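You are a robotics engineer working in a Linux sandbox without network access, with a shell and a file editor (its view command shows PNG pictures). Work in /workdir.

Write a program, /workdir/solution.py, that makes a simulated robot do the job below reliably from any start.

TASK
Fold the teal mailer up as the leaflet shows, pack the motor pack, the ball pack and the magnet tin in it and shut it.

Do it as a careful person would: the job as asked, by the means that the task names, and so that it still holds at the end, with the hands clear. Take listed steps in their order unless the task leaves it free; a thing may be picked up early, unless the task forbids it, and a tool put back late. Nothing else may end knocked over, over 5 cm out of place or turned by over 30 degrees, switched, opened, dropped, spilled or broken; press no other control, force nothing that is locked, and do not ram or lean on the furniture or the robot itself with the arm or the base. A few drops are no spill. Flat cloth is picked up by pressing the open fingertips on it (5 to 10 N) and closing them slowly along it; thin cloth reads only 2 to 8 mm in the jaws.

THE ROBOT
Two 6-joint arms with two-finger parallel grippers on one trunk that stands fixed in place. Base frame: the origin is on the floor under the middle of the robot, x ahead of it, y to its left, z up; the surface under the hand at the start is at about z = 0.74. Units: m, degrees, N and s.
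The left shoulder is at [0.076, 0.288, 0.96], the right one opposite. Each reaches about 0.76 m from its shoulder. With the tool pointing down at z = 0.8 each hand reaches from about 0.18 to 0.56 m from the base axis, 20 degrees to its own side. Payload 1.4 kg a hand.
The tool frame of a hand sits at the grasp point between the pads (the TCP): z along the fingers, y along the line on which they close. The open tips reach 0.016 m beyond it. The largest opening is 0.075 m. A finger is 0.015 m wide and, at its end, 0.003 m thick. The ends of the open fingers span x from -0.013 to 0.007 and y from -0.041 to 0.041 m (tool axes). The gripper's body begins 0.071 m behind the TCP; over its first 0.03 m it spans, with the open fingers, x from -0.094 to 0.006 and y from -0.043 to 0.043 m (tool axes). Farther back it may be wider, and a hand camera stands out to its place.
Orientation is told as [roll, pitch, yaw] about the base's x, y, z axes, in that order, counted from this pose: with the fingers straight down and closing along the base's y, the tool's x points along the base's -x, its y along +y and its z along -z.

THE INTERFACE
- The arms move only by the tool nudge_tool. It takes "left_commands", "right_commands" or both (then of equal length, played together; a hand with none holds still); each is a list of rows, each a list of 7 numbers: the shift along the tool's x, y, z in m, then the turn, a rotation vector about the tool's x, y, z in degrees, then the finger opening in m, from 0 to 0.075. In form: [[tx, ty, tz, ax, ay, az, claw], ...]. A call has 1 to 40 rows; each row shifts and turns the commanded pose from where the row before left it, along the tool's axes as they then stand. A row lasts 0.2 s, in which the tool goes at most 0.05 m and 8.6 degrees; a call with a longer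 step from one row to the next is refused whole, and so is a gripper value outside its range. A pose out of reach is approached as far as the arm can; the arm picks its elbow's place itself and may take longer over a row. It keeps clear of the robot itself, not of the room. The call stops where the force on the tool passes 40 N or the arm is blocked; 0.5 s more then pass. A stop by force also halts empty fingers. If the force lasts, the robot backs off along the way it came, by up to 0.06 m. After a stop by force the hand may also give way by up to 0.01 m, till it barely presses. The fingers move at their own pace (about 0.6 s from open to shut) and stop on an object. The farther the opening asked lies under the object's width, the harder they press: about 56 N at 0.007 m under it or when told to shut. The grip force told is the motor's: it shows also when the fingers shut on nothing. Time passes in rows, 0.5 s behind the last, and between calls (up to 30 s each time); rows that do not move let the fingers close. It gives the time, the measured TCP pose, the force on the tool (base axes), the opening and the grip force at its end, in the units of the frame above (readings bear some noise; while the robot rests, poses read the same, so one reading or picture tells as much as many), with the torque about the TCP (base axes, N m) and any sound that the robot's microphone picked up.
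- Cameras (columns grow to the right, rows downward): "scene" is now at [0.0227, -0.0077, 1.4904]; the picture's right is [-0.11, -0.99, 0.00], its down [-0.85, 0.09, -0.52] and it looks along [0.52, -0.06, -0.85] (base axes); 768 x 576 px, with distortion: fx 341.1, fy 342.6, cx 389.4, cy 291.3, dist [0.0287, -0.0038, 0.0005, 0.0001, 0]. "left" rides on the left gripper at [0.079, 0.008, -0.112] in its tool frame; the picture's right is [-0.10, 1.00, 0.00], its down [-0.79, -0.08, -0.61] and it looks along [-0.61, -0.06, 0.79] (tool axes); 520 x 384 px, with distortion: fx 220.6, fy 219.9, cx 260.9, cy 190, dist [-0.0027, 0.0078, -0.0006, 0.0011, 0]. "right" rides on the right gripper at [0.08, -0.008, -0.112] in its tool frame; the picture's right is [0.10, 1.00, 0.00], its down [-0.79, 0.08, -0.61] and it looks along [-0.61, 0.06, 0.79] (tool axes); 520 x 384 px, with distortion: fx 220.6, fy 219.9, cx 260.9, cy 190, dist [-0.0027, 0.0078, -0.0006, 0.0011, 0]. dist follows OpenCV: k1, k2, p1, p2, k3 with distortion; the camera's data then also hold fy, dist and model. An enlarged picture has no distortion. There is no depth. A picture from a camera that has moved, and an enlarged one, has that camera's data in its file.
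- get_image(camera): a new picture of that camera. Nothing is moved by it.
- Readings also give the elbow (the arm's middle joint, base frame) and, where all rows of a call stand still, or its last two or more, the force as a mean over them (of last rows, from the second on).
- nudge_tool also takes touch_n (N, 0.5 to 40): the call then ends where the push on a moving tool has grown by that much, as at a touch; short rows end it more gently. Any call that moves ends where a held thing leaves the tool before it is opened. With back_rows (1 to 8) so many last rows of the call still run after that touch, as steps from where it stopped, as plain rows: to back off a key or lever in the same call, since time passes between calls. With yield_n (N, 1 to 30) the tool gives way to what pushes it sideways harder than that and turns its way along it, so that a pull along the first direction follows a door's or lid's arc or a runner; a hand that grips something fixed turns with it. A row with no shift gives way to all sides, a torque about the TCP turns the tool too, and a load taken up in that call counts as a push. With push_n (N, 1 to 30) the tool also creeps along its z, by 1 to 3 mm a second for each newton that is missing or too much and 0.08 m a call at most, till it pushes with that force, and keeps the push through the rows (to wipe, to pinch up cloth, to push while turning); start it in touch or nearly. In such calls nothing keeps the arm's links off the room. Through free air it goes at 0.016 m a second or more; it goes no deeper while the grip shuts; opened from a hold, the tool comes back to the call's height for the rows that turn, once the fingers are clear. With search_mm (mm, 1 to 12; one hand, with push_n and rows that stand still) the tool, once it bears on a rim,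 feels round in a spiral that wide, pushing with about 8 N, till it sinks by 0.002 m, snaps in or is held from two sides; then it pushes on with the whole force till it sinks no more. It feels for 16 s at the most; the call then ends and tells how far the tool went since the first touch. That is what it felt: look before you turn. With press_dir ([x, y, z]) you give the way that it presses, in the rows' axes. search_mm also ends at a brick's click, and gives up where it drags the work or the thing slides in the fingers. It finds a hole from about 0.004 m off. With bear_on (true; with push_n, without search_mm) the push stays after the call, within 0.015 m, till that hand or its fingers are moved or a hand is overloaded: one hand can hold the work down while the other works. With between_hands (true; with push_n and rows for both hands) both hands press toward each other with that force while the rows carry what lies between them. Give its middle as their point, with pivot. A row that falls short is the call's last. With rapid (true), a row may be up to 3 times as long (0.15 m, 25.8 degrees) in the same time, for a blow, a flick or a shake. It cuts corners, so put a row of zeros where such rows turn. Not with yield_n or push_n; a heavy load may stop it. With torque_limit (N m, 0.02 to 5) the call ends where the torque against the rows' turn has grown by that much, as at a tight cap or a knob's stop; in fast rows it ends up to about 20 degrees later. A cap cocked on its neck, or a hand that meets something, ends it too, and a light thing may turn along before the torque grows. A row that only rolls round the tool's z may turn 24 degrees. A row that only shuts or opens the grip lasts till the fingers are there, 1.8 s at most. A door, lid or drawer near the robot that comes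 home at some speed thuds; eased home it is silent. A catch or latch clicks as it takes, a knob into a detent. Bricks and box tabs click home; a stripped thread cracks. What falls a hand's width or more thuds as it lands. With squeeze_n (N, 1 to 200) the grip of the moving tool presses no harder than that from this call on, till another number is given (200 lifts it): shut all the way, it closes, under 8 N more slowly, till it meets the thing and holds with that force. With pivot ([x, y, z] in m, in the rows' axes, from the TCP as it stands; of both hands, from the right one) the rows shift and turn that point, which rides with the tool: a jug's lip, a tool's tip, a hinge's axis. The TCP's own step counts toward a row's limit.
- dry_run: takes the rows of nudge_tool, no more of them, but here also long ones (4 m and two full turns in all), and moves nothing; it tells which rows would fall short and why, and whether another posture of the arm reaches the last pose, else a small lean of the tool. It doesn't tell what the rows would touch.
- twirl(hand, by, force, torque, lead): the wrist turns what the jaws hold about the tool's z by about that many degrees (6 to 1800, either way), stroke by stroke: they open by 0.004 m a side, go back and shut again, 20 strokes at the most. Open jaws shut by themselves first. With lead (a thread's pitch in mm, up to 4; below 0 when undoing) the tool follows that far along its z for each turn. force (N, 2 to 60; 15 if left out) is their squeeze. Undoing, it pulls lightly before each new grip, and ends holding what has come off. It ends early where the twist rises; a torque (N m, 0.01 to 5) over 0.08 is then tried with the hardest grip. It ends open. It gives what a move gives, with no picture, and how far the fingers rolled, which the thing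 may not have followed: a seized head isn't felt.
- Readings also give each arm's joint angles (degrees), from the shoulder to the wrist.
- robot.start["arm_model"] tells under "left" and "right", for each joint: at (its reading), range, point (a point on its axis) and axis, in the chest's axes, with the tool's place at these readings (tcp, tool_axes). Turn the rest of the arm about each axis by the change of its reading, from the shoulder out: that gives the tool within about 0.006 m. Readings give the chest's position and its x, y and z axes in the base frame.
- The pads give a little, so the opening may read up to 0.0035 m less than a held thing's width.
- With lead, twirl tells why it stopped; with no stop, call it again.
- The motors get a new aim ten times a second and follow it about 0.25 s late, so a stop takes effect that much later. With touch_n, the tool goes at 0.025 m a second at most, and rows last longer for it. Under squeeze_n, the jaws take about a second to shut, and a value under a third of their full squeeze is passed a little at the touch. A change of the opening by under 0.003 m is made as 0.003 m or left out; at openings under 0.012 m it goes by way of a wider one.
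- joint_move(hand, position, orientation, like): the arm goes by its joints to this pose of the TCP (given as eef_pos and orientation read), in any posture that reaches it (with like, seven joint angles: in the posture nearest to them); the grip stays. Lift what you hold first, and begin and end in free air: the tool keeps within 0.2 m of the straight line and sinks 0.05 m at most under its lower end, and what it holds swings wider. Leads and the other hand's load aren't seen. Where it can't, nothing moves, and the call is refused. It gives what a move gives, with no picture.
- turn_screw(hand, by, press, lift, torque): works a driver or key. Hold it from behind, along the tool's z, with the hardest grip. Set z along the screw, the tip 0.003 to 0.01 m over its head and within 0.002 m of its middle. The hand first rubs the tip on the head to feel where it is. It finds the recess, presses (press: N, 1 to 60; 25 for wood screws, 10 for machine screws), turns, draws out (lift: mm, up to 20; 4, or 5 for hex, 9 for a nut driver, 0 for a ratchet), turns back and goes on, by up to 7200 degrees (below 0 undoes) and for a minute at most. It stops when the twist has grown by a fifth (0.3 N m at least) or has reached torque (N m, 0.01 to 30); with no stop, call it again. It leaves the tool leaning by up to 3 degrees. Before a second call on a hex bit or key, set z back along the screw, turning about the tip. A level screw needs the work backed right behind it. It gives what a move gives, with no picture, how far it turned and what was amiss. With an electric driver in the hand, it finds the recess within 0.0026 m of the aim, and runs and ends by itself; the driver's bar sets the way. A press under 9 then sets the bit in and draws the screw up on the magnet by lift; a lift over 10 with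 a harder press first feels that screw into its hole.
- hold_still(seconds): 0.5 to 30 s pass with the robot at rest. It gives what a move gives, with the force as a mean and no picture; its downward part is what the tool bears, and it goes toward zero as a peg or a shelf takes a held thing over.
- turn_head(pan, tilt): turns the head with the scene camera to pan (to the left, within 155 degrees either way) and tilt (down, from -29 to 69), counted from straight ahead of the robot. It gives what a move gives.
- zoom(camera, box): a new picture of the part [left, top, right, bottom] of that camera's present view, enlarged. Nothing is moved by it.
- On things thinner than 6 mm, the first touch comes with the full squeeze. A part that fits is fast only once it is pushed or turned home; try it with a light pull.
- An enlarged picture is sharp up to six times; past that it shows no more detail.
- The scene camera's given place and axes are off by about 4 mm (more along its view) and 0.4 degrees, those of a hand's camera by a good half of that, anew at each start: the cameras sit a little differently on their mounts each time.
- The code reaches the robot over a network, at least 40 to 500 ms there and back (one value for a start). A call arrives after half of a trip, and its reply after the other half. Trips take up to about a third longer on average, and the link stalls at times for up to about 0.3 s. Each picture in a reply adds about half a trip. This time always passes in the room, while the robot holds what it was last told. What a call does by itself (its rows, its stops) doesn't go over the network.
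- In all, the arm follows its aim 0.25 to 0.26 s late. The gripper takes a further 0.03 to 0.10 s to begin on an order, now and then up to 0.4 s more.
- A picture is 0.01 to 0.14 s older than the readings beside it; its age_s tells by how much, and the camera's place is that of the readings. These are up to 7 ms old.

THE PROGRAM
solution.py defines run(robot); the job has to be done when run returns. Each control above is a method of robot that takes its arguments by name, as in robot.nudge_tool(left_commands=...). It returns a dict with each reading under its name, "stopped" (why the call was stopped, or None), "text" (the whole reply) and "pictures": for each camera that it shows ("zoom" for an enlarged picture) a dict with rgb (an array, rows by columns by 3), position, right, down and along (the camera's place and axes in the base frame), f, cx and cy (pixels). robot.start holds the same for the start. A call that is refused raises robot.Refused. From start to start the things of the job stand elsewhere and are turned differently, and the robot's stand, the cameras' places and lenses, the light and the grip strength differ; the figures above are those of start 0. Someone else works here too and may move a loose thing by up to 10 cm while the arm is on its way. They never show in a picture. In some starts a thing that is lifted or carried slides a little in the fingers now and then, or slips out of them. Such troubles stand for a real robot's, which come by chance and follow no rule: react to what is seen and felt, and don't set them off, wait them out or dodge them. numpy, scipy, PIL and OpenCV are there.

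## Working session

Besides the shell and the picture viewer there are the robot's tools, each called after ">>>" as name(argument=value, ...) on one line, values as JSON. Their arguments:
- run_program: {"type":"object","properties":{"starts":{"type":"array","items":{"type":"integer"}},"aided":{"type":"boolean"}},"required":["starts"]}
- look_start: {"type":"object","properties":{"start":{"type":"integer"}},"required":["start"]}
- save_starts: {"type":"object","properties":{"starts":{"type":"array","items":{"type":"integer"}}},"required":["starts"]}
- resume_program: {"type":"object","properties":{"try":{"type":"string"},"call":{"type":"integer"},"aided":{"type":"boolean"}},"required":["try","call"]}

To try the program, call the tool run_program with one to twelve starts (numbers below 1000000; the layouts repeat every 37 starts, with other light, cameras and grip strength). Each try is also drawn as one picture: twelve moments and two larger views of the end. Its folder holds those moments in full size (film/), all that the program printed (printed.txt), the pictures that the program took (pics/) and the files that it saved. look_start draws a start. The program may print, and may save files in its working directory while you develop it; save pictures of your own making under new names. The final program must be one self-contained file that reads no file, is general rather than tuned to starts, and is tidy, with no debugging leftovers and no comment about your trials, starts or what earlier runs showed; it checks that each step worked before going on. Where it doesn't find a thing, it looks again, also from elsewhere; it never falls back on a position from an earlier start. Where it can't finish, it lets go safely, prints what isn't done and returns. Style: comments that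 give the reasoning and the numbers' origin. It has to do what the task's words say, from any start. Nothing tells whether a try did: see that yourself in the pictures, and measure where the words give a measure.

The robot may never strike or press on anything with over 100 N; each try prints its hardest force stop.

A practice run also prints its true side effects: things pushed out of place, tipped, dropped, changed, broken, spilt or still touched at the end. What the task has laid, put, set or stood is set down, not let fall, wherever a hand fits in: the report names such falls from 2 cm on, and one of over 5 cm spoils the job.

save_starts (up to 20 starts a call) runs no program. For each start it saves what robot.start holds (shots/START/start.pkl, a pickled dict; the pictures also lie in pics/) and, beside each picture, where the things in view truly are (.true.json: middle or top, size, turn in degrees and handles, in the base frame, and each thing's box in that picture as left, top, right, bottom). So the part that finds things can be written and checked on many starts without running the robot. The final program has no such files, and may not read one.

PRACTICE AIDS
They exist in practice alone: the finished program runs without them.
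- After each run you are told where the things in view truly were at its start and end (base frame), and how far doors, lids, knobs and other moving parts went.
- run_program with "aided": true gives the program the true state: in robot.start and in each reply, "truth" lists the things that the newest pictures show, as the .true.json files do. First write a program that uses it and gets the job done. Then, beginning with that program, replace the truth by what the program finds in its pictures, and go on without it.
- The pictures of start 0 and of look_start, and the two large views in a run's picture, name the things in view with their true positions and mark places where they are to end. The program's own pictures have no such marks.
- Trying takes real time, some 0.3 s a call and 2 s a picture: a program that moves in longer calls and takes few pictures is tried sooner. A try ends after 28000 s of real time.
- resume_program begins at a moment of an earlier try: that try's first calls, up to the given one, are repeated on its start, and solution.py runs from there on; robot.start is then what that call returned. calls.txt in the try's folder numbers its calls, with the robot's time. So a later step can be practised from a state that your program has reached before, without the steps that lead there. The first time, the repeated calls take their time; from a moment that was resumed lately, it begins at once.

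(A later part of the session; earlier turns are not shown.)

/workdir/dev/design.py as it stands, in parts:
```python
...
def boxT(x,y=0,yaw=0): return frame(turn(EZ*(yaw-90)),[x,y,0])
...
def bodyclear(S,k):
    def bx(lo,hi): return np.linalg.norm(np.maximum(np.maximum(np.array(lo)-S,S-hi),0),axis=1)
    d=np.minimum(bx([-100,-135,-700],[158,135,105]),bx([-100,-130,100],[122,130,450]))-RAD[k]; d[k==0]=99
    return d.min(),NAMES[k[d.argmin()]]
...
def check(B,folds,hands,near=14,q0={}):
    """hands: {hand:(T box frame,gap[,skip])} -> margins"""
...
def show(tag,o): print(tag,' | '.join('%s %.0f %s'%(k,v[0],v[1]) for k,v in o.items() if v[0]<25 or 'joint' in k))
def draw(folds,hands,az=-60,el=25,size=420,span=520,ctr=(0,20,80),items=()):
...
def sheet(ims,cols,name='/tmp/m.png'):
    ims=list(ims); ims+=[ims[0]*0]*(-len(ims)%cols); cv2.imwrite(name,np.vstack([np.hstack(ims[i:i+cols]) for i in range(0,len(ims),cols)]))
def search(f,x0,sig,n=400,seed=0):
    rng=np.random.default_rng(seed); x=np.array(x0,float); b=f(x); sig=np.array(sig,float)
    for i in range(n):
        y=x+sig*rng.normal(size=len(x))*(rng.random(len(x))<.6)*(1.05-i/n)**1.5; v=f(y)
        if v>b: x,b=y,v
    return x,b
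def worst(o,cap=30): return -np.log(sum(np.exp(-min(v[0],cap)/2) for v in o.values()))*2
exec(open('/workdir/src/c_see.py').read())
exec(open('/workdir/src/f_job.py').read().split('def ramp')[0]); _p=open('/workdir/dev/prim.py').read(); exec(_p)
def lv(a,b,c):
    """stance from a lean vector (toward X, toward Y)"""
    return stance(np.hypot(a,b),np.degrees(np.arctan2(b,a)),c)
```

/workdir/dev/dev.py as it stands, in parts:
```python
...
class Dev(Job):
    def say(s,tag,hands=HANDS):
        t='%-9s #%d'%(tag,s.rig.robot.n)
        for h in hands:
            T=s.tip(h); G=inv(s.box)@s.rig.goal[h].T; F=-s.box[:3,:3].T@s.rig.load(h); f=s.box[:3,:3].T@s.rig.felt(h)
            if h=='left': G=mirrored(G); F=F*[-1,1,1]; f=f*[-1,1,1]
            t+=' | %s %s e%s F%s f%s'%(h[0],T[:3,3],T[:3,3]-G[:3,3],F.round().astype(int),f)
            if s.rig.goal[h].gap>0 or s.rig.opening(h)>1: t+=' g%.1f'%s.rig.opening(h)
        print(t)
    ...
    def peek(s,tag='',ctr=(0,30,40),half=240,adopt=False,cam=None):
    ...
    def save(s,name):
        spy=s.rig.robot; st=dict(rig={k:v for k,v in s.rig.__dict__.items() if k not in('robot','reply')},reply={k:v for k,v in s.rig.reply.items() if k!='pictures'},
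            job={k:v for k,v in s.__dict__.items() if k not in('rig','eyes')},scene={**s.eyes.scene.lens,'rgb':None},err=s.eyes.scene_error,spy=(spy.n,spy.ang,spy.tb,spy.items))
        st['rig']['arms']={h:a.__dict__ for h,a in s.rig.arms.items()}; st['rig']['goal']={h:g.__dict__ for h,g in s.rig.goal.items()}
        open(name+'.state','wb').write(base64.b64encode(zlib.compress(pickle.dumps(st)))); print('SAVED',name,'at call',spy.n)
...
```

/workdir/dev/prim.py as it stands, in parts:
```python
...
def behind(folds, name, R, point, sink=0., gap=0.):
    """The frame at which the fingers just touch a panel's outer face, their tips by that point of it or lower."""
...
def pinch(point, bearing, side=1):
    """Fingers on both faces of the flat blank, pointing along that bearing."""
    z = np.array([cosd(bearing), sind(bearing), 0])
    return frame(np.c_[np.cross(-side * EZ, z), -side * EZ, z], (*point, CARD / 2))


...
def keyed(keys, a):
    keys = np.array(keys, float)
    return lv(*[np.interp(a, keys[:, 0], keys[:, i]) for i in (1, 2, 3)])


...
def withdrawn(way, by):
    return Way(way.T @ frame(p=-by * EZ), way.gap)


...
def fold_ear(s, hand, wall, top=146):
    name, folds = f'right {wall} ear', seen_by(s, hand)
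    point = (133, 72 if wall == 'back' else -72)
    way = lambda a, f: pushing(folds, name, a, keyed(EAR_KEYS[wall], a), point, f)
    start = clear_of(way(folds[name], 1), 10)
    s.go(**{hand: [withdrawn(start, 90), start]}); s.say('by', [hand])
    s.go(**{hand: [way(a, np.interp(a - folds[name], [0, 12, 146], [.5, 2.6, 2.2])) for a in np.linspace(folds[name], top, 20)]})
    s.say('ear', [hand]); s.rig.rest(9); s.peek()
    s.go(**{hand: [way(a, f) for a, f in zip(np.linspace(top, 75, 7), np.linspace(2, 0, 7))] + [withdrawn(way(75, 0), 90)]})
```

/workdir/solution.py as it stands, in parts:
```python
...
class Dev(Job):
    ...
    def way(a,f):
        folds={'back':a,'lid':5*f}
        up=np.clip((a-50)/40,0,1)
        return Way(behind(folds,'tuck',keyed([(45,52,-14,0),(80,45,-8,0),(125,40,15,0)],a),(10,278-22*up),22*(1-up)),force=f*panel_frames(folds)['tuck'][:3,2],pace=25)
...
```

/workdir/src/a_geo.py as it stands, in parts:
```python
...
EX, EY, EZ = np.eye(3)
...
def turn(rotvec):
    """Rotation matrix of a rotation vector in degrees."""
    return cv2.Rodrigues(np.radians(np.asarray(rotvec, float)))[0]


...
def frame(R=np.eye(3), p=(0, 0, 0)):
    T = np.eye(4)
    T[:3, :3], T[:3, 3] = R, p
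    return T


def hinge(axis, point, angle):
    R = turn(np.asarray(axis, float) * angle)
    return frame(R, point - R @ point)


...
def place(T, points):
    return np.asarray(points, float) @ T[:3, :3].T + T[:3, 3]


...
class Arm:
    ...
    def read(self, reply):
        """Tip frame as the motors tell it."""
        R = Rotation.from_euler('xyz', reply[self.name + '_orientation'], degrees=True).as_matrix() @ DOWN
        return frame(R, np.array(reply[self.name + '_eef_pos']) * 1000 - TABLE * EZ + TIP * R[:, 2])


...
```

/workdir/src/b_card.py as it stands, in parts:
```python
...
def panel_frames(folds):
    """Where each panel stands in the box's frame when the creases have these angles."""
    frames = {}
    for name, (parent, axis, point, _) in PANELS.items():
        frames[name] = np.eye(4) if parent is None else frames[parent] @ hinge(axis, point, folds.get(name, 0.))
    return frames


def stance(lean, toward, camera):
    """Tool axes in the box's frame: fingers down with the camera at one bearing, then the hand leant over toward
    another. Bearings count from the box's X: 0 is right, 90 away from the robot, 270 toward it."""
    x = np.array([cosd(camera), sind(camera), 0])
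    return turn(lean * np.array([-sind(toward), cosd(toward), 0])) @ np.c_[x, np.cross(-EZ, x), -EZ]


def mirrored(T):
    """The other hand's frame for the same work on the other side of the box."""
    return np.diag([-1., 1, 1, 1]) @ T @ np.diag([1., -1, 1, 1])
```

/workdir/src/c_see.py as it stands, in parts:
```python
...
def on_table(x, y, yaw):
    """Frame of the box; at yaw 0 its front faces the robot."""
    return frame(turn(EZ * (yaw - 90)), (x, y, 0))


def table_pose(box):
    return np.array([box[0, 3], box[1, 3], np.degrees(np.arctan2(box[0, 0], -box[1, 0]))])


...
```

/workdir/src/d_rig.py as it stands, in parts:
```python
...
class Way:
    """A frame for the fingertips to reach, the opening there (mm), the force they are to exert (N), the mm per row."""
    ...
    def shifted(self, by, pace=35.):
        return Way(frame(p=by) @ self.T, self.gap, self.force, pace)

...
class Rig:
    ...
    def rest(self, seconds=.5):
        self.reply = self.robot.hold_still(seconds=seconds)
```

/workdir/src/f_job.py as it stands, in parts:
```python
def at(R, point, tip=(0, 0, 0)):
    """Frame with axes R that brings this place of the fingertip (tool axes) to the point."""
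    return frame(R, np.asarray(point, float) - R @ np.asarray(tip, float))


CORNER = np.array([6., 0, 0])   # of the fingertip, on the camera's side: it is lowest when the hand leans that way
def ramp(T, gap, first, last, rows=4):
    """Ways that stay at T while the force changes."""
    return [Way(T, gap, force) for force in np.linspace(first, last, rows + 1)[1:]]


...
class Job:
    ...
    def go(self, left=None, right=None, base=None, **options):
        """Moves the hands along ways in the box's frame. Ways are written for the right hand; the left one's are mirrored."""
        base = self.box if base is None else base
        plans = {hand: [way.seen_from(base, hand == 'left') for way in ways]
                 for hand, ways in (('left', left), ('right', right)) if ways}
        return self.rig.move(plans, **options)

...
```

```bash
cd /workdir && python3 - <<'E'
s=open('dev/design.py').read()
s=s.replace("bx([-100,-130,100],[122,130,450]))","bx([-100,-360,100],[122,360,450]))")
open('dev/design.py','w').write(s)
E
cat > /tmp/d.py <<'E'
exec(open('/workdir/dev/design.py').read())
B=boxT(385)
HL=(mirrored(at(stance(30,0,0),(40,0,3),CORNER)),30,('bottom',))
def ev(name,e,x,w,back=0):
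    sg=1 if 'back' in name else -1
    folds={'front':w,'back':w,'right '+name:e}
    if sg>0: folds['right front ear']=85
    T=behind(folds,'right '+name,lv(*x),(95+38,sg*72))@frame(p=-back*EZ)
    o=check(B,folds,{'right':(T,0,('bottom','right outer','right top')),'left':HL},near=12)
    for k in list(o):
        if k[0]=='l': o.pop(k)
    o['r table']=(o['r table'][0]+5,''); o['r card']=(o['r card'][0]*3,o['r card'][1])
    return o
for name,x in (('front ear',(35,-15,300)),('front ear',(25,-20,220)),('back ear',(56,20,300))):
    x=np.array(x,float)
    for e in (0,50,90,120,148):
        x0=x.copy()
        f=lambda y:min([worst(ev(name,e,y,w),20) for w in ((74,88) if e<100 else (68,76))]+[worst(ev(name,e,y,74,60),20)]*(e in(0,90)))-np.linalg.norm(y-x0)*.03-.05*np.hypot(*y[:2])
        x,b=search(f,x,(12,12,20),140)
        show('%s %d %s'%(name,e,x.round()),ev(name,e,x,74))
E
time python3 /tmp/d.py
```

```text
front ear 0 [  4.  10. 299.] r joint 51 J3 [ 35  32 124  30  81   5] | r card 0 front [-81  21 -64] | r table 14 
front ear 50 [ -8.  -0. 322.] r joint 53 J4 [ 34  32 117  35  97 -18] | r card 6 right front ear [-61  20 -60]
front ear 90 [ -0.  -0. 323.] r joint 45 J4 [ 34  39  98  43  90 -19] | r card 0 right front ear [-20   5 -16] | arms 9 body-body
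front ear 120 [ 35.  -0. 311.] r joint 43 J5 [ 23  32 116  16  58 -14] | r card 21 right front ear [-14   5 -16]
front ear 148 [ 41.   0. 289.] r joint 37 J5 [ 21  35 118  10  52   7] | r card 21 right front ear [  6   5 -16]
front ear 0 [ 51. -26. 232.] r joint 19 J3 [  2  42 156 -56  43  57] | r card 16 right front ear [ -7   5 -16] | r table 17 
front ear 50 [ 41. -21. 232.] r joint 30 J3 [  8  30 145 -25  54  56] | r card 20 right front ear [ -7   5 -16]
front ear 90 [ 32.  -2. 228.] r joint 45 J5 [ 13  34 121  14  60  58] | r card 20 right front ear [  6   5 -16]
front ear 120 [ 24.  -1. 228.] r joint 53 J5 [ 19  33 118  19  68  64] | r card 21 right front ear [  6   5 -16]
front ear 148 [ 25.   3. 228.] r joint 50 J5 [ 21  36 114  23  65  65] | r card 21 right front ear [  6  -5 -16]
back ear 0 [ 61.  10. 307.] r joint 14 J5 [  3  65  72  55  29 -41] | r card 9 right back ear [  6   5 -16] | r table 20 
back ear 50 [ 50.  20. 297.] r joint 22 J4 [  7  66  67  66  38 -29] | r card 20 right wing [-52  43 -87]
back ear 90 [  0.  -0. 300.] r joint 40 J4 [27 46 85 48 90 -3] | r card 0 lid [-83  24 -72]
back ear 120 [  0.  -0. 300.] r joint 39 J4 [30 47 84 49 90  0] | r card 0 lid [-94  23 -68] | arms 11 fing-body
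back ear 148 [  4.   1. 292.] r joint 38 J4 [30 49 79 50 86  9] | r card 0 lid [-72  20 -60] | arms 7 fing-body
real	0m37.837s
user	0m37.932s
sys	0m0.068s
```

```bash
cd /workdir && python3 - <<'E'
s=open('/tmp/d.py').read()
s=s[:s.index("for name,x in")]+'''
for name,keys in (('front ear',[(0,25,-28,210),(50,34,-18,220),(90,30,-2,225),(148,25,3,228)]),('front ear',[(0,30,-30,350),(50,40,-18,330),(90,40,-2,310),(148,38,3,295)]),('back ear',[(0,56,20,300),(50,52,18,295),(90,48,-4,275),(120,45,-15,270),(148,42,-22,270)])):
    for e,*x in keys:
        show('%s %d'%(name,e),ev(name,e,x,74))
        if e==0: show('  back',ev(name,e,x,74,60)); show('  85',ev(name,e,x,85))
'''
open('/tmp/d.py','w').write(s)
E
python3 /tmp/d.py
```

```text
front ear 0 r joint 14 J3 [ 16  22 161 -38  75  81] | r card 8 right front ear [ -7   5 -16] | r body 10 fore
  back r joint 9 J3 [ 11  -3 166 -17  72  76] | r body -45 fore
  85 r joint 15 J3 [ 15  21 160 -36  74  80] | r card 13 right front ear [-14   5 -16] | r body 8 fore
front ear 50 r joint 32 J3 [ 10  27 143 -16  61  67] | r card 15 right front ear [  6   5 -16]
front ear 90 r joint 46 J5 [ 14  33 121  16  61  61] | r card 19 right front ear [  6   5 -16]
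front ear 148 r joint 51 J5 [ 21  36 114  23  66  65] | r card 21 right front ear [  6  -5 -16]
front ear 0 r joint 13 J3 [ 34  16 162 -40  83 -43] | r card 1 right front ear [-28  -6 -24] | r body -25 fore
  back r joint 7 J3 [ 31 -10 168 -19  81 -45] | r body -45 fore
  85 r joint 14 J3 [ 33  16 161 -38  82 -44] | r card 9 right front ear [-20  -5 -16] | r body -25 fore
front ear 50 r joint 29 J3 [ 18  19 146 -18  59 -32] | r card 0 right front ear [-24   0 -20] | r body -3 fore
front ear 90 r joint 38 J5 [ 18  31 121  12  53 -17] | r card 13 right front ear [-14   5 -16]
front ear 148 r joint 39 J5 [ 22  36 114  17  54   1] | r card 14 right wing [-94 -43 -87]
back ear 0 r joint 8 J4 [  4  79  46  80  34 -38] | r card 6 right back ear [  6   5 -16] | r table 25 
  back r joint -68 J3 [ -1  90  13  88  36 -46]
  85 r joint 10 J4 [  4  77  48  78  34 -38] | r card 10 right back ear [  6   5 -16]
back ear 50 r joint 22 J5 [  7  64  71  62  37 -27]
back ear 90 r joint 29 J5 [ 10  42 110  12  44  12] | r card 0 right wing [-65  21 -64]
back ear 120 r joint 37 J5 [ 14  37 122  -9  52  25] | r card 0 right wing [-83  24 -72]
back ear 148 r joint 44 J5 [ 18  36 125 -19  59  29] | r card 0 right wing [-81  21 -64]
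```

```bash
cd /workdir && cat >> dev/prim.py <<'E'


def grab(s, hand, side=35):
    """Pinches the front wall."""
    T = panel_frames(s.folds)['front'] @ pinch((45, -54 - 28), 90 + side)
    s.go(**{hand: [withdrawn(Way(T, 24), 60), Way(T, 24, pace=15), Way(T, 0)]})
    s.grip = pinch((45, -54 - 28), 90 + side)
    s.say('grab', [hand])


def carry(s, hand, target, angle, force):
    if target is not None:
        s.go(**{hand: [Way(panel_frames(s.folds)['front'] @ s.grip)]})
        start, end = table_pose(s.box), table_pose(target)
        for pose in np.linspace(start, end, 2)[1:]:
            s.box = on_table(*pose)
            s.go(**{hand: [Way(frame(p=.5 * EZ) @ panel_frames(s.folds)['front'] @ s.grip, pace=8)]})
    T = panel_frames({'front': angle})['front'] @ s.grip
    s.go(**{hand: [Way(T)] + ramp(T, 0, 0 * EZ, -force * EZ)})
    s.folds['front'] = angle
    s.say('carry', [hand])


def let_go(s, hand, angle=78):
    T = panel_frames({'front': angle})['front'] @ s.grip
    s.go(**{hand: [Way(T), Way(T, 24), withdrawn(Way(T, 24), 60)]})


EAR_KEYS = {'front': [(0, 30, -14, 215), (50, 34, -14, 220), (90, 30, -2, 225), (148, 25, 3, 228)],
            'back': [(0, 58, 10, 300), (50, 54, 12, 295), (90, 55, -4, 270), (148, 55, -28, 258)]}
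E
cat > dev/x9.py <<'E'
def main(s):
    grab(s,'left'); carry(s,'left',on_table(385,0,0),90,12); s.peek(adopt=True)
    for wall in ('front','back'):
        fold_ear(s,'right',wall); s.peek(adopt=True); s.say('after',['left'])
    s.save('re')
E
python3 - <<'E'
s=open('/workdir/dev/prim.py').read()
s=s.replace("[withdrawn(start, 90), start]","[Way(frame(p=(50, 0, 50)) @ start.T), start]").replace("[withdrawn(way(75, 0), 90)]","[Way(frame(p=(50, 0, 60)) @ way(75, 0).T)]")
open('/workdir/dev/prim.py','w').write(s)
E
./mk x9 runs/040_start19/b2.state
```

```text
(no output)
```

>>> resume_program(try="040_start19", call=89, aided=true)

```text
start 19: the program ran to its end; ended at 233 s after 17 calls; force stops 0; side effects: mailer front is still touched; picture: runs/041_start19/film.png
truly, at the start (base frame, m): teal mailer middle [0.336, -0.001, 0.741], turned -78.0 degrees; motor pack middle [0.279, 0.287, 0.749], turned -99.0 degrees; teal mailer inside top [0.34, 0.0, 0.743], turned -78.0 degrees; ball pack middle [0.417, 0.238, 0.748], turned 21.0 degrees; magnet tin middle [0.353, -0.45, 0.748], turned -162.0 degrees; teal mailer right outer wall middle [0.363, -0.128, 0.741], turned to -0.0 degrees (shut 90.0, open 0.0); teal mailer right front ear middle [0.278, -0.135, 0.741], turned to -0.0 degrees (shut 90.0, open 0.0); teal mailer right wall top middle [0.37, -0.162, 0.741], turned to 0.0 degrees (shut 90.0, open 0.0); teal mailer right inner wall middle [0.377, -0.196, 0.741], turned to 0.0 degrees (shut 90.0, open 0.0); teal mailer front wall middle [0.252, -0.019, 0.741], turned to 0.0 degrees (shut 90.0, open 0.0); teal mailer right back ear middle [0.443, -0.1, 0.741], turned to 0.0 degrees (shut 90.0, open 0.0); teal mailer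 back wall middle [0.419, 0.017, 0.741], turned to -0.0 degrees (shut 90.0, open 0.0); teal mailer left outer wall middle [0.308, 0.126, 0.741], turned to -0.0 degrees (shut 90.0, open 0.0); teal mailer left wall top middle [0.301, 0.16, 0.741], turned to 0.0 degrees (shut 90.0, open 0.0); teal mailer left inner wall middle [0.294, 0.194, 0.741], turned to 0.0 degrees (shut 90.0, open 0.0); teal mailer left front ear middle [0.229, 0.097, 0.741], turned to -0.0 degrees (shut 90.0, open 0.0)
truly, at the end (base frame, m): teal mailer middle [0.386, 0.005, 0.742], turned -89.0 degrees; motor pack middle [0.279, 0.287, 0.749], turned -99.0 degrees; teal mailer inside top [0.39, 0.005, 0.743], turned -89.0 degrees; ball pack middle [0.463, 0.246, 0.748], turned 22.0 degrees; magnet tin middle [0.353, -0.45, 0.748], turned -162.0 degrees; teal mailer front wall middle [0.331, 0.004, 0.773], turned to 89.5 degrees (shut 90.0, open 0.0); teal mailer left front ear middle [0.329, 0.122, 0.772], turned to 0.0 degrees (shut 90.0, open 0.0); teal mailer right lid wing middle [0.488, -0.103, 0.848], turned to 0.1 degrees (shut 90.0, open 0.0); teal mailer right back ear middle [0.432, -0.09, 0.779], turned to 87.8 degrees (shut 90.0, open 0.0); teal mailer left outer wall middle [0.383, 0.135, 0.742], turned to 0.2 degrees (shut 90.0, open 0.0); teal mailer right wall top middle [0.389, -0.16, 0.742], turned to 0.3 degrees (shut 90.0, open 0.0); teal mailer right inner wall middle [0.39, -0.194, 0.742], turned to -0.0 degrees (shut 90.0, open 0.0); teal mailer right outer wall middle [0.388, -0.125, 0.742], turned to 0.1 degrees (shut 90.0, open 0.0); teal mailer right front ear middle [0.357, -0.091, 0.772], turned to 87.8 degrees (shut 90.0, open 0.0); teal mailer left wall top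 middle [0.382, 0.17, 0.742], turned to -0.4 degrees (shut 90.0, open 0.0); teal mailer back wall middle [0.452, 0.007, 0.771], turned to 66.2 degrees (shut 90.0, open 0.0)
truly, parts that move: teal mailer right outer wall turns from 90 (shut) to 0 (open) degrees: -0 at the start, -0 to 0.2 on the way, 0.1 at the end; teal mailer right front ear turns from 90 (shut) to 0 (open) degrees: -0 at the start, -0 to 147.7 on the way, 87.8 at the end; teal mailer right wall top turns from 90 (shut) to 0 (open) degrees: 0 at the start, 0 to 0.3 on the way, 0.3 at the end; teal mailer right inner wall turns from 90 (shut) to 0 (open) degrees: 0 at the start, 0 to 0 on the way, -0 at the end; teal mailer front wall turns from 90 (shut) to 0 (open) degrees: 0 at the start, 0 to 89.6 on the way, 89.5 at the end; teal mailer right back ear turns from 90 (shut) to 0 (open) degrees: 0 at the start, 0 to 147.6 on the way, 87.8 at the end; teal mailer back wall turns from 90 (shut) to 0 (open) degrees: -0 at the start, -0 to 128.9 on the way, 66.2 at the end; teal mailer left outer wall turns from 90 (shut) to 0 (open) degrees: -0 at the start, -0.1 to 0.2 on the way, 0.2 at the end
grab      #90 | l [ 44.8 -60.   28.5] e[-0.2  1.  -0.1] F[-2  1  0] f[ 0.8 -0.1  2.5] g2.2
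carry     #93 | l [ 45.8 -53.2  26.9] e[ 0.8  0.8 -2.6] F[  0   1 -15] f[ 0.7 -0.4 -8.7] g2.2
  ~ box d=[2.9 0.4 0.2] tilt 0 F 90 B 70 LID 1 LT -0 LI 1
by        #95 | r [133.2 -73.3  21.7] e[0.2 0.3 2.4] F[-1 -1 -2] f[-10.1   2.   -9.8]
ear       #96 | r [ 67. -29.  21.] e[-0.7 -2.3  1.3] F[-2  0 -2] f[-1.6 -1.1 -1.6]
  ~ box d=[-1.  1. -0.] tilt 0 F 90 B 70 RFE 148
  ~ box d=[-1.  1. -0.] tilt 0 F 90 B 70 RFE 88
after     #100 | l [ 47.6 -54.3  26.9] e[ 0.5  0.9 -2.6] F[  0   2 -13] f[ 1.4 -0.4 -7.9] g2.2
by        #101 | r [135.4  80.5  12.8] e[2.3 2.5 0.7] F[ 1  7 -3] f[-2.8  0.3 -1.7]
ear       #102 | r [66.9 40.4 27.6] e[1.2 3.5 0.9] F[-2  4 -1] f[-3.1  1.4 -0.6]
  ~ box d=[ 0.  0. -0.] tilt 0 F 90 B 68 LID 1 RFE 88 RBE 148 RW 2
  ~ box d=[ 0.  1. -0.] tilt 0 F 90 B 66 RFE 88 RBE 88
after     #106 | l [ 47.4 -55.3  27.1] e[ 0.3  0.9 -2.4] F[ -1   1 -14] f[ 1.3 -0.3 -8.3] g2.2
SAVED re at call 106
```

```bash
cd /workdir
cat >> dev/prim.py <<'E'


SIDE_KEYS = [(0, 52, -8, 275), (45, 50, -10, 272), (90, 35, -18, 270), (130, 22, -24, 270), (180, 8, -26, 270), (215, 0, -26, 270), (270, 0, -26, 270)]


def side_folds(a):
    """Outer wall first; then the two creases of the top share the rest."""
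    outer = min(90., a - min(a, 15) * .9)
    return {'right outer': outer, 'right top': (a - outer) / 2, 'right inner': (a - outer) / 2}


def side_way(a, Y=-6):
    folds, R = side_folds(a), keyed(SIDE_KEYS, a)
    F = panel_frames(folds)['right inner']
    force = np.interp(a, [0, 25, 100, 125, 180, 230, 270], [.5, 1.8, 1.8, 4, 4, 3, 0]) * F[:3, 2]
    if a <= 180:
        T = behind(folds, 'right inner', R, (212, Y))
        gap = np.interp(a, [120, 170], [0, 62])
        return Way(T @ frame(p=gap / 2 * np.sign(R[0, 1]) * EY), gap, force, pace=10)
    tip = place(F, (212, Y, 0))
    outside = 99.8 + np.interp(a, [180, 195, 225], [10, 8, 0])
    gap = outside - tip[0]
    return Way(frame(R, ((outside + tip[0]) / 2, Y, tip[2] + 2)), gap, force * [0, 0, 1], pace=6)
E
cat > /tmp/d.py <<'E'
exec(open('/workdir/dev/design.py').read())
exec(open('/workdir/src/d_rig.py').read())
B=boxT(385); ims=[]
for a in (8,45,90,120,150,180,200,230,270):
    folds={'front':90,'back':88,'right front ear':88,'right back ear':88,**side_folds(a)}
    w=side_way(a); H={'right':(w.T,w.gap,('right inner','right top','right outer','right front ear','right back ear')),'left':(mirrored(panel_frames(folds)['front']@pinch((45,-82),125)),3,('front','left front ear'))}
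    o=check(B,folds,H); [o.pop(k) for k in list(o) if k[0]=='l']; show('%d %s %.0f'%(a,w.T[:3,3],w.gap),o)
    ims.append(draw(folds,H,az=-88,el=12,size=400,span=420,ctr=(70,0,110)))
sheet(ims[:1]+ims[2:],4)
E
python3 /tmp/d.py
```

```text
8 [214.5  -6.  -12.1] 0 r joint 23 J5 [-10  48 115  18  38 -14] | r table -7 
45 [192.7  -6.   65.4] 0 r joint 24 J5 [ -6  31 120  22  39  -5]
90 [117.4  -6.  113.4] 0 r joint 46 J5 [ 14  12 127  13  61  21] | r body -15 fore
120 [ 78.2  -6.  111.2] 0 r joint 50 J3 [ 26  12 125  12  78  29] | r card 14 tuck [-94  23 -68] | r body -18 fore
150 [76.9 -4.9 91. ] 37 r joint 51 J3 [ 31  15 124  12  89  31] | r card 8 tuck [-94  19 -68] | r body -17 fore
180 [80.4 -5.  69.5] 62 r joint 53 J3 [ 35  19 122  13  98  33] | r card 10 tuck [-94  31 -68] | r body -13 fore
200 [78.8 -6.  56.8] 55 r joint 56 J3 [ 37  23 119  15 103  34] | r card 10 lid [-94  28 -68] | r body -7 fore | arms 25 fing-fing
230 [81.2 -6.  36.2] 37 r joint 56 J3 [ 38  27 119  14 106  35] | r card 9 lid [-94  19 -68] | r body 3 fore
270 [94.9 -6.  22.7] 10 r joint 53 J3 [ 36  27 122   9 105  33] | r card 8 lid [-94  28 -68] | r body 7 fore
```

View /tmp/m.png

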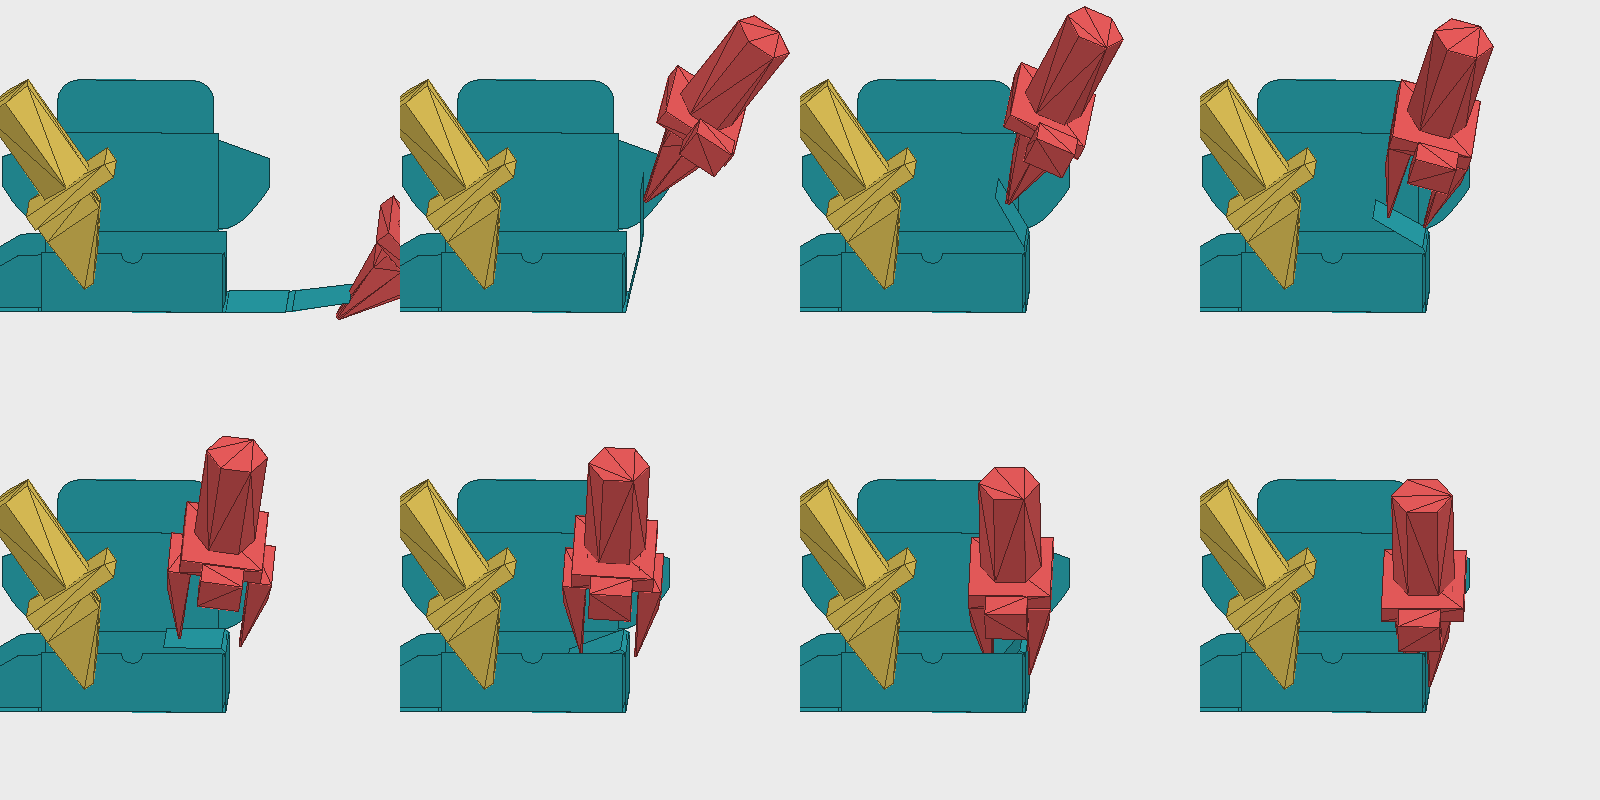

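```bash
cd /workdir && python3 - <<'E'
s=open('dev/design.py').read()
s=s.replace("d=np.minimum(bx([-100,-135,-700],[158,135,105]),bx([-100,-360,100],[122,360,450]))","d=np.minimum(np.minimum(bx([-100,-135,-700],[158,135,105]),bx([-100,-130,100],[122,130,450])),bx([-100,-360,130],[118,360,290]))")
open('dev/design.py','w').write(s)
E
cat > dev/x9.py <<'E'
def main(s):
    W=panel_frames({'front':90})['front']@s.grip
    R=keyed(SIDE_KEYS,0)
    s.go(left=[Way(W),Way(hinge(EY,np.array([229.,0,0]),4.8)@W,pace=5)],right=[Way(frame(R,(250,-6,90)))]); s.peek()
    s.go(right=[Way(frame(R,(245,-6,8))),Way(frame(R,(213,-6,4)),pace=12)]); s.say('under')
    s.go(left=[Way(W,pace=5)]+ramp(W,0,0*EZ,-12*EZ)); s.say('down'); s.peek()
    for aa in (np.arange(22,91,8.5),np.arange(100,181,10),np.arange(187,230,7),np.arange(237,271,11)):
        s.go(right=[side_way(a) for a in aa]); s.say(str(aa[-1])); s.peek(half=170,ctr=(50,0,60))
    w=side_way(270); s.go(right=[Way(w.T,0)]); s.say('squeeze'); s.peek(half=170,ctr=(50,0,60))
    s.go(right=[Way(w.T,0,-10*EZ)]); s.say('push'); s.rig.rest(8); s.peek(half=170,ctr=(50,0,60))
    s.save('sq')
    s.go(right=[Way(w.T,0),Way(w.T,25),withdrawn(Way(w.T,25),70),Way(frame(stance(20,0,0),(260,0,200)))]); s.peek(half=170,ctr=(50,0,60))
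    s.save('rs')
E
./mk x9 runs/041_start19/re.state
```

```text
(no output)
```

>>> resume_program(try="041_start19", call=106, aided=true)

```text
start 19: the program ran to its end; ended at 264 s after 20 calls; force stops 0; side effects: mailer front is still touched; picture: runs/042_start19/film.png
truly, at the start (base frame, m): teal mailer middle [0.336, -0.001, 0.741], turned -78.0 degrees; motor pack middle [0.279, 0.287, 0.749], turned -99.0 degrees; teal mailer inside top [0.34, 0.0, 0.743], turned -78.0 degrees; ball pack middle [0.417, 0.238, 0.748], turned 21.0 degrees; magnet tin middle [0.353, -0.45, 0.748], turned -162.0 degrees; teal mailer right outer wall middle [0.363, -0.128, 0.741], turned to -0.0 degrees (shut 90.0, open 0.0); teal mailer right front ear middle [0.278, -0.135, 0.741], turned to -0.0 degrees (shut 90.0, open 0.0); teal mailer right wall top middle [0.37, -0.162, 0.741], turned to 0.0 degrees (shut 90.0, open 0.0); teal mailer right inner wall middle [0.377, -0.196, 0.741], turned to 0.0 degrees (shut 90.0, open 0.0); teal mailer front wall middle [0.252, -0.019, 0.741], turned to 0.0 degrees (shut 90.0, open 0.0); teal mailer right back ear middle [0.443, -0.1, 0.741], turned to 0.0 degrees (shut 90.0, open 0.0); teal mailer back wall middle [0.419, 0.017, 0.741], turned to -0.0 degrees (shut 90.0, open 0.0); teal mailer left outer wall middle [0.308, 0.126, 0.741], turned to -0.0 degrees (shut 90.0, open 0.0); teal mailer left wall top middle [0.301, 0.16, 0.741], turned to 0.0 degrees (shut 90.0, open 0.0); teal mailer left inner wall middle [0.294, 0.194, 0.741], turned to 0.0 degrees (shut 90.0, open 0.0); teal mailer left front ear middle [0.229, 0.097, 0.741], turned to -0.0 degrees (shut 90.0, open 0.0)
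truly, at the end (base frame, m): teal mailer middle [0.384, -0.007, 0.745], turned -91.0 degrees; motor pack middle [0.279, 0.287, 0.749], turned -99.0 degrees; teal mailer inside top [0.388, -0.007, 0.747], turned -91.0 degrees; ball pack middle [0.464, 0.246, 0.748], turned 22.0 degrees; magnet tin middle [0.353, -0.45, 0.748], turned -162.0 degrees; teal mailer right inner wall middle [0.382, -0.113, 0.818], turned to 73.2 degrees (shut 90.0, open 0.0); teal mailer front wall middle [0.33, -0.004, 0.777], turned to 89.4 degrees (shut 90.0, open 0.0); teal mailer left front ear middle [0.331, 0.114, 0.771], turned to 0.0 degrees (shut 90.0, open 0.0); teal mailer right wall top middle [0.382, -0.142, 0.804], turned to 32.8 degrees (shut 90.0, open 0.0); teal mailer right front ear middle [0.352, -0.101, 0.78], turned to 87.9 degrees (shut 90.0, open 0.0); teal mailer right outer wall middle [0.382, -0.123, 0.775], turned to 51.8 degrees (shut 90.0, open 0.0); teal mailer left outer wall middle [0.386, 0.123, 0.742], turned to 2.3 degrees (shut 90.0, open 0.0); teal mailer left wall top middle [0.386, 0.158, 0.742], turned to 1.2 degrees (shut 90.0, open 0.0); teal mailer right lid wing middle [0.485, -0.114, 0.855], turned to 0.1 degrees (shut 90.0, open 0.0); teal mailer back wall middle [0.451, -0.006, 0.774], turned to 65.6 degrees (shut 90.0, open 0.0); teal mailer left back ear middle [0.452, 0.112, 0.768], turned to 0.2 degrees (shut 90.0, open 0.0)
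truly, parts that move: teal mailer right outer wall turns from 90 (shut) to 0 (open) degrees: -0 at the start, -0 to 90.5 on the way, 51.8 at the end; teal mailer right front ear turns from 90 (shut) to 0 (open) degrees: -0 at the start, -0 to 147.7 on the way, 87.9 at the end; teal mailer right wall top turns from 90 (shut) to 0 (open) degrees: 0 at the start, 0 to 72.7 on the way, 32.8 at the end; teal mailer right inner wall turns from 90 (shut) to 0 (open) degrees: 0 at the start, 0 to 124.5 on the way, 73.2 at the end; teal mailer front wall turns from 90 (shut) to 0 (open) degrees: 0 at the start, 0 to 89.9 on the way, 89.4 at the end; teal mailer right back ear turns from 90 (shut) to 0 (open) degrees: 0 at the start, 0 to 147.6 on the way, 83.4 at the end; teal mailer back wall turns from 90 (shut) to 0 (open) degrees: -0 at the start, -0 to 73.1 on the way, 65.6 at the end; teal mailer left outer wall turns from 90 (shut) to 0 (open) degrees: -0 at the start, -0 to 2.4 on the way, 2.3 at the end
  ~ box d=[ 1.  1. -0.] tilt 6 F 85 B 66 LO 2 LT 1 LI 0 RFE 88
under     #109 | l [ 48.5 -53.   42.6] e[ 0.4  1.  -2.2] F[ 1 -2  0] f[ 1.9 -0.5  6. ] g2.2 | r [213.6  -5.7   5. ] e[0.6 0.3 1. ] F[-3 -2  1] f[-2.5  0.3 -1.8]
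down      #110 | l [ 46.7 -54.2  27.1] e[ 1.7 -0.2 -2.4] F[ -3   1 -15] f[  0.5  -0.  -10.2] g2.2 | r [213.9  -5.6   4.5] e[0.9 0.4 0.5] F[-3 -2  1] f[-2.3  0.3 -1.4]
  ~ box d=[ 0.  1. -0.] tilt 0 F 90 B 66 RFE 88 RBE 88 RO 7 RT 4 RI 4
90.0      #112 | l [ 46.7 -54.2  27.1] e[ 1.7 -0.2 -2.4] F[ -1   1 -14] f[  0.6   0.1 -10.1] g2.2 | r [115.6  -5.4 116.2] e[-1.8  0.6  2.8] F[-1 -6  1] f[-3.4  0.8 -3.4]
  ~ box d=[ 0.  1. -0.] tilt 0 F 90 B 66 RFE 88 RBE 88 RO 76 RT 7 RI 6
180       #114 | l [ 46.6 -54.2  27.1] e[ 1.6 -0.2 -2.4] F[ -3   2 -15] f[  0.8   0.1 -10. ] g2.2 | r [79.5 -6.6 69.1] e[-0.9 -1.6 -0.5] F[-2  2 -3] f[ 0.1  0.7 -4.8] g62.6
  ~ box d=[ 0.  1. -0.] tilt 0 F 90 B 66 RFE 89 RBE 89 RO 85 RT 73 RI 18
229       #116 | l [ 46.3 -54.3  27.2] e[ 1.3 -0.3 -2.3] F[ -6   2 -13] f[  0.6   0.  -10. ] g2.2 | r [80.4 -4.9 37.9] e[-0.6  1.1  1.1] F[-2  2 -4] f[-0.4  0.8 -4.1] g37.8
  ~ box d=[ 0.  1. -0.] tilt 0 F 90 B 66 RFE 90 RBE 93 RO 90 RT 53 RI 86
270       #118 | l [ 46.3 -53.9  27.1] e[ 1.3  0.1 -2.4] F[ -4   2 -13] f[ 0.8  0.  -9.6] g2.2 | r [92.6 -4.5 33.2] e[-2.4  1.5 10.5] F[ -2   8 -29] f[ -4.3   9.1 -28.5] g18.4
  ~ box d=[ 0.  1. -0.] tilt 0 F 90 B 66 RFE 90 RBE 89 RO 90 RT 47 RI 114
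squeeze   #120 | l [ 46.3 -53.9  27.1] e[ 1.3  0.1 -2.4] F[ -4   1 -12] f[ 0.8  0.  -9.6] g2.2 | r [92.6 -4.5 33.1] e[-2.3  1.5 10.4] F[ -2   7 -28] f[ -4.3   8.8 -28.4] g16.7
  ~ box d=[ 0.  1. -0.] tilt 0 F 90 B 66 RFE 90 RBE 90 RO 90 RT 47 RI 116
push      #122 | l [ 46.3 -53.9  27.1] e[ 1.3  0.1 -2.4] F[ -5   1 -12] f[ 0.7 -0.1 -9.7] g2.2 | r [94.7 -7.2 28.3] e[-0.3 -1.2  5.6] F[ -3   9 -34] f[ -3.1   6.6 -30.6] g16.2
  ~ box d=[ 0.  1. -0.] tilt 0 F 90 B 67 RFE 90 RBE 90 RO 90 RT 54 RI 124
SAVED sq at call 124
   !! 125 stopped in row 8 (right hand): the held thing left the tool; the commanded pose is now the measured one
  ~ box d=[12.  -2.2 -2. ] tilt 2 F 89 B 66 LO 2 LT 1 RFE 88 RBE 83 RO 52 RT 33 RI 73
SAVED rs at call 126
```

```bash
cd /workdir
cat >> dev/prim.py <<'E'


def let_go(s, hand, angle=78):
    T = panel_frames({'front': angle})['front'] @ s.grip
    s.go(**{hand: [Way(T)]})
    s.go(**{hand: [Way(T, 24)]})
    s.go(**{hand: [withdrawn(Way(T, 24), 60)]})


def away(s, hand):
    s.go(**{hand: [Way(frame(stance(25, 0, 300), (270, -10, 190)))]})


def brace_way(front, back, force, up=0.):
    frames = panel_frames({'front': front, 'back': back, 'right front ear': 90, 'right back ear': 90})
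    a, b = place(frames['right front ear'], (132, -106.1, 1.5)), place(frames['right back ear'], (132, 106.1, 1.5))
    R = turn(EX * np.degrees(np.arctan2(*(b - a)[:0:-1]))) @ stance(46.5, 0, 180)
    return Way(at(R, (a + b) / 2 + up * EZ, (-24, 0, -20)), np.linalg.norm(b - a) - 10, -force * EZ, pace=5)


def brace(s, hand):
    f, b = s.folds['front'], s.folds['back']
    s.go(**{hand: [Way(brace_way(f, b, 0, 60).T, 64), brace_way(f, b, 0, 8).shifted(0 * EZ, 20), brace_way(f, b, 0), brace_way(f, b, 3)]}); s.say('on', [hand]); s.peek(half=170)
    s.go(**{hand: [brace_way(f + (93 - f) * t, b + (93 - b) * t, 4 + 3 * t) for t in np.linspace(0, 1, 9)]}); s.say('in', [hand]); s.peek(half=170)
    s.go(**{hand: [brace_way(93, 93, F) for F in (9, 11, 13)]}); s.say('firm', [hand]); s.peek(half=170, adopt=True)


def prefold(s, hand):
    other = 'left' if hand == 'right' else 'right'
    W, R = panel_frames({'front': 90})['front'] @ s.grip, keyed(SIDE_KEYS, 0)
    s.go(**{other: [Way(W), Way(hinge(EY, np.array([229., 0, 0]), 4.8) @ W, pace=5)], hand: [Way(frame(R, (250, -6, 90)))]})
    s.go(**{hand: [Way(frame(R, (245, -6, 8))), Way(frame(R, (213, -6, 4)), pace=12)]})
    s.go(**{other: [Way(W, pace=5)] + ramp(W, 0, 0 * EZ, -12 * EZ)})
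    s.go(**{hand: [side_way(a) for a in np.r_[np.arange(22, 91, 8.5), np.arange(100, 181, 10), np.arange(187, 230, 7)]]})
E
cat > dev/x9.py <<'E'
def main(s):
    grab(s,'right'); carry(s,'right',on_table(385,0,0),90,12); s.peek(adopt=True)
    for wall in ('front','back'): fold_ear(s,'left',wall)
    let_go(s,'right'); away(s,'right'); away(s,'left'); s.peek(adopt=True)
    grab(s,'left'); carry(s,'left',None,90,12); s.peek(adopt=True)
    for wall in ('front','back'): fold_ear(s,'right',wall)
    s.peek(adopt=True); s.save('ears')
    prefold(s,'right'); s.rig.rest(10); s.peek()
    s.go(right=[Way(side_way(a).T,side_way(a).gap) for a in (215,200,185,170)]+[side_way(170).shifted(40*EZ+20*EX)]); away(s,'right'); let_go(s,'left'); away(s,'left'); s.peek(adopt=True)
    s.save('pre')
    brace(s,'left'); s.save('braced')
E
./mk x9 runs/040_start19/b2.state
```

```text
(no output)
```

>>> resume_program(try="040_start19", call=89, aided=true)

```text
start 19: the program ran to its end; ended at 267 s after 29 calls; force stops 0; side effects: mailer front is still touched; mailer left dust is still touched; picture: runs/043_start19/film.png
truly, at the start (base frame, m): teal mailer middle [0.336, -0.001, 0.741], turned -78.0 degrees; motor pack middle [0.279, 0.287, 0.749], turned -99.0 degrees; teal mailer inside top [0.34, 0.0, 0.743], turned -78.0 degrees; ball pack middle [0.417, 0.238, 0.748], turned 21.0 degrees; magnet tin middle [0.353, -0.45, 0.748], turned -162.0 degrees; teal mailer right outer wall middle [0.363, -0.128, 0.741], turned to -0.0 degrees (shut 90.0, open 0.0); teal mailer right front ear middle [0.278, -0.135, 0.741], turned to -0.0 degrees (shut 90.0, open 0.0); teal mailer right wall top middle [0.37, -0.162, 0.741], turned to 0.0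 degrees (shut 90.0, open 0.0); teal mailer right inner wall middle [0.377, -0.196, 0.741], turned to 0.0 degrees (shut 90.0, open 0.0); teal mailer front wall middle [0.252, -0.019, 0.741], turned to 0.0 degrees (shut 90.0, open 0.0); teal mailer right back ear middle [0.443, -0.1, 0.741], turned to 0.0 degrees (shut 90.0, open 0.0); teal mailer back wall middle [0.419, 0.017, 0.741], turned to -0.0 degrees (shut 90.0, open 0.0); teal mailer left outer wall middle [0.308, 0.126, 0.741], turned to -0.0 degrees (shut 90.0, open 0.0); teal mailer left wall top middle [0.301, 0.16, 0.741], turned to 0.0 degrees (shut 90.0, open 0.0); teal mailer left inner wall middle [0.294, 0.194, 0.741], turned to 0.0 degrees (shut 90.0, open 0.0); teal mailer left front ear middle [0.229, 0.097, 0.741], turned to -0.0 degrees (shut 90.0, open 0.0)
truly, at the end (base frame, m): teal mailer middle [0.426, 0.009, 0.777], turned -81.0 degrees; motor pack middle [0.279, 0.287, 0.749], turned -99.0 degrees; teal mailer inside top [0.428, 0.009, 0.78], turned -81.0 degrees; ball pack middle [0.47, 0.245, 0.748], turned 20.0 degrees; magnet tin middle [0.353, -0.45, 0.748], turned -162.0 degrees; teal mailer left front ear middle [0.345, 0.097, 0.77], turned to 77.4 degrees (shut 90.0, open 0.0); teal mailer front wall middle [0.355, -0.003, 0.748], turned to 50.4 degrees (shut 90.0, open 0.0); teal mailer right wall top middle [0.452, -0.154, 0.777], turned to 0.3 degrees (shut 90.0, open 0.0); teal mailer right inner wall middle [0.457, -0.188, 0.777], turned to -0.0 degrees (shut 90.0, open 0.0); teal mailer left outer wall middle [0.406, 0.137, 0.777], turned to 1.2 degrees (shut 90.0, open 0.0); teal mailer right outer wall middle [0.446, -0.12, 0.777], turned to 0.1 degrees (shut 90.0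, open 0.0); teal mailer right front ear middle [0.375, -0.12, 0.748], turned to 0.9 degrees (shut 90.0, open 0.0); teal mailer right back ear middle [0.478, -0.104, 0.84], turned to 0.2 degrees (shut 90.0, open 0.0); teal mailer left back ear middle [0.422, 0.106, 0.834], turned to 85.8 degrees (shut 90.0, open 0.0); teal mailer left wall top middle [0.4, 0.171, 0.778], turned to -0.4 degrees (shut 90.0, open 0.0); teal mailer right lid wing middle [0.454, -0.099, 0.923], turned to 0.3 degrees (shut 90.0, open 0.0)
truly, parts that move: teal mailer right outer wall turns from 90 (shut) to 0 (open) degrees: -0 at the start, -0 to 0.1 on the way, 0.1 at the end; teal mailer right front ear turns from 90 (shut) to 0 (open) degrees: -0 at the start, -0.5 to 1 on the way, 0.9 at the end; teal mailer right wall top turns from 90 (shut) to 0 (open) degrees: 0 at the start, 0 to 0.3 on the way, 0.3 at the end; teal mailer right inner wall turns from 90 (shut) to 0 (open) degrees: 0 at the start, 0 to 0 on the way, -0 at the end; teal mailer front wall turns from 90 (shut) to 0 (open) degrees: 0 at the start, 0 to 89.6 on the way, 50.4 at the end; teal mailer right back ear turns from 90 (shut) to 0 (open) degrees: 0 at the start, 0 to 0.2 on the way, 0.2 at the end; teal mailer back wall turns from 90 (shut) to 0 (open) degrees: -0 at the start, -0 to 73.1 on the way, 65.2 at the end; teal mailer left outer wall turns from 90 (shut) to 0 (open) degrees: -0 at the start, -0 to 2 on the way, 1.2 at the end
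grab      #90 | r [ 45.  -58.5  28.8] e[0.  2.5 0.2] F[-1  2 -1] f[ 2.2 -1.1  3.8] g2.2
carry     #93 | r [ 47.4 -54.4  27. ] e[ 2.4 -0.4 -2.5] F[  2   0 -11] f[ -0.2  -0.3 -11.2] g2.2
  ~ box d=[-1.1 -0.6  0.2] tilt 0 F 90 B 70 LT -0 LI 1
by        #95 | l [131.7 -74.3  20.2] e[-1.3 -0.8  0.8] F[ 0  1 -2] f[-1.2  0.6 -0.9]
ear       #96 | l [ 65.5 -29.8  20. ] e[-2.2 -3.1  0.3] F[-1  2 -1] f[ 0.5 -0.6  1.8]
  ~ box d=[ 0.  0. -0.] tilt 0 F 90 B 70 LFE 150 LI 1
by        #100 | l [132.3  79.9  10.9] e[-0.7  1.9 -1.1] F[-1 -5  2] f[0.8 1.  0.9]
ear       #101 | l [66.6 39.7 26.3] e[ 0.9  2.7 -0.5] F[-1  0 -3] f[-1.2  1.1 -0.4]
  ~ box d=[ 1.  1. -0.] tilt 0 F 90 B 64 LFE 90 LBE 145 LW 1 LI 1
  ~ box d=[ 0.  0. -0.] tilt 0 LFE 90 LBE 86 LW -1 LI 0
grab      #111 | l [ 44.2 -56.5  28.8] e[-0.8 -2.3 -0.7] F[-2  2 -2] f[1.5 0.8 2.6]
carry     #112 | l [ 56.2 -63.4  17. ] e[ 11.2  -9.4 -12.5] F[-1  3 -2] f[ 3.6 -0.1  6.7]
  ~ box d=[14.6 33.8  1. ] tilt 40 F 51 B 65 LFE 77 LBE 86 LW -1 LO 2 LI 0
by        #114 | r [136.4 -88.4   1.2] e[ 3.4 -0.2  4.3] F[-16   8 -22] f[-23.5   6.2 -23.2]
ear       #115 | r [ 66.4 -49.3  33.4] e[-0.3 -4.1  1.5] F[ 0 -2  0] f[-2.5 -0.6 -3.2]
  ~ box d=[-14.7   9.5   7. ] tilt 40 F 50 B 65 LFE 77 LBE 86 LO 1 RFE 1
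f STATE else Dev(spy))
         ~~~~^^^^^^^^^^^^^^^^^^^^^^^^^^^^^^^^^^^^^^^^^^^^
  File "solution.py", line 898, in main
    for wall in ('front','back'): fold_ear(s,'right',wall)
                                  ~~~~~~~~^^^^^^^^^^^^^^^^
  File "solution.py", line 801, in fold_ear
    s.go(**{hand: [Way(frame(p=(50, 0, 50)) @ start.T), start]}); s.say('by', [hand])
    ~~~~^^^^^^^^^^^^^^^^^^^^^^^^^^^^^^^^^^^^^^^^^^^^^^^^^^^^^^^^
  File "solution.py", line 581, in go
    return self.rig.move(plans, **options)
           ~~~~~~~~~~~~~^^^^^^^^^^^^^^^^^^
  File "solution.py", line 431, in move
    tracks = {hand: self.track(hand, ways) for hand, ways in plans.items()}
                    ~~~~~~~~~~^^^^^^^^^^^^
  File "solution.py", line 416, in track
    raise Trouble(f'the {hand} hand cannot reach {way.T[:3, 3].round()}')
<run_path>.Trouble: the right hand cannot reach [ 501. -195.   60.]
```

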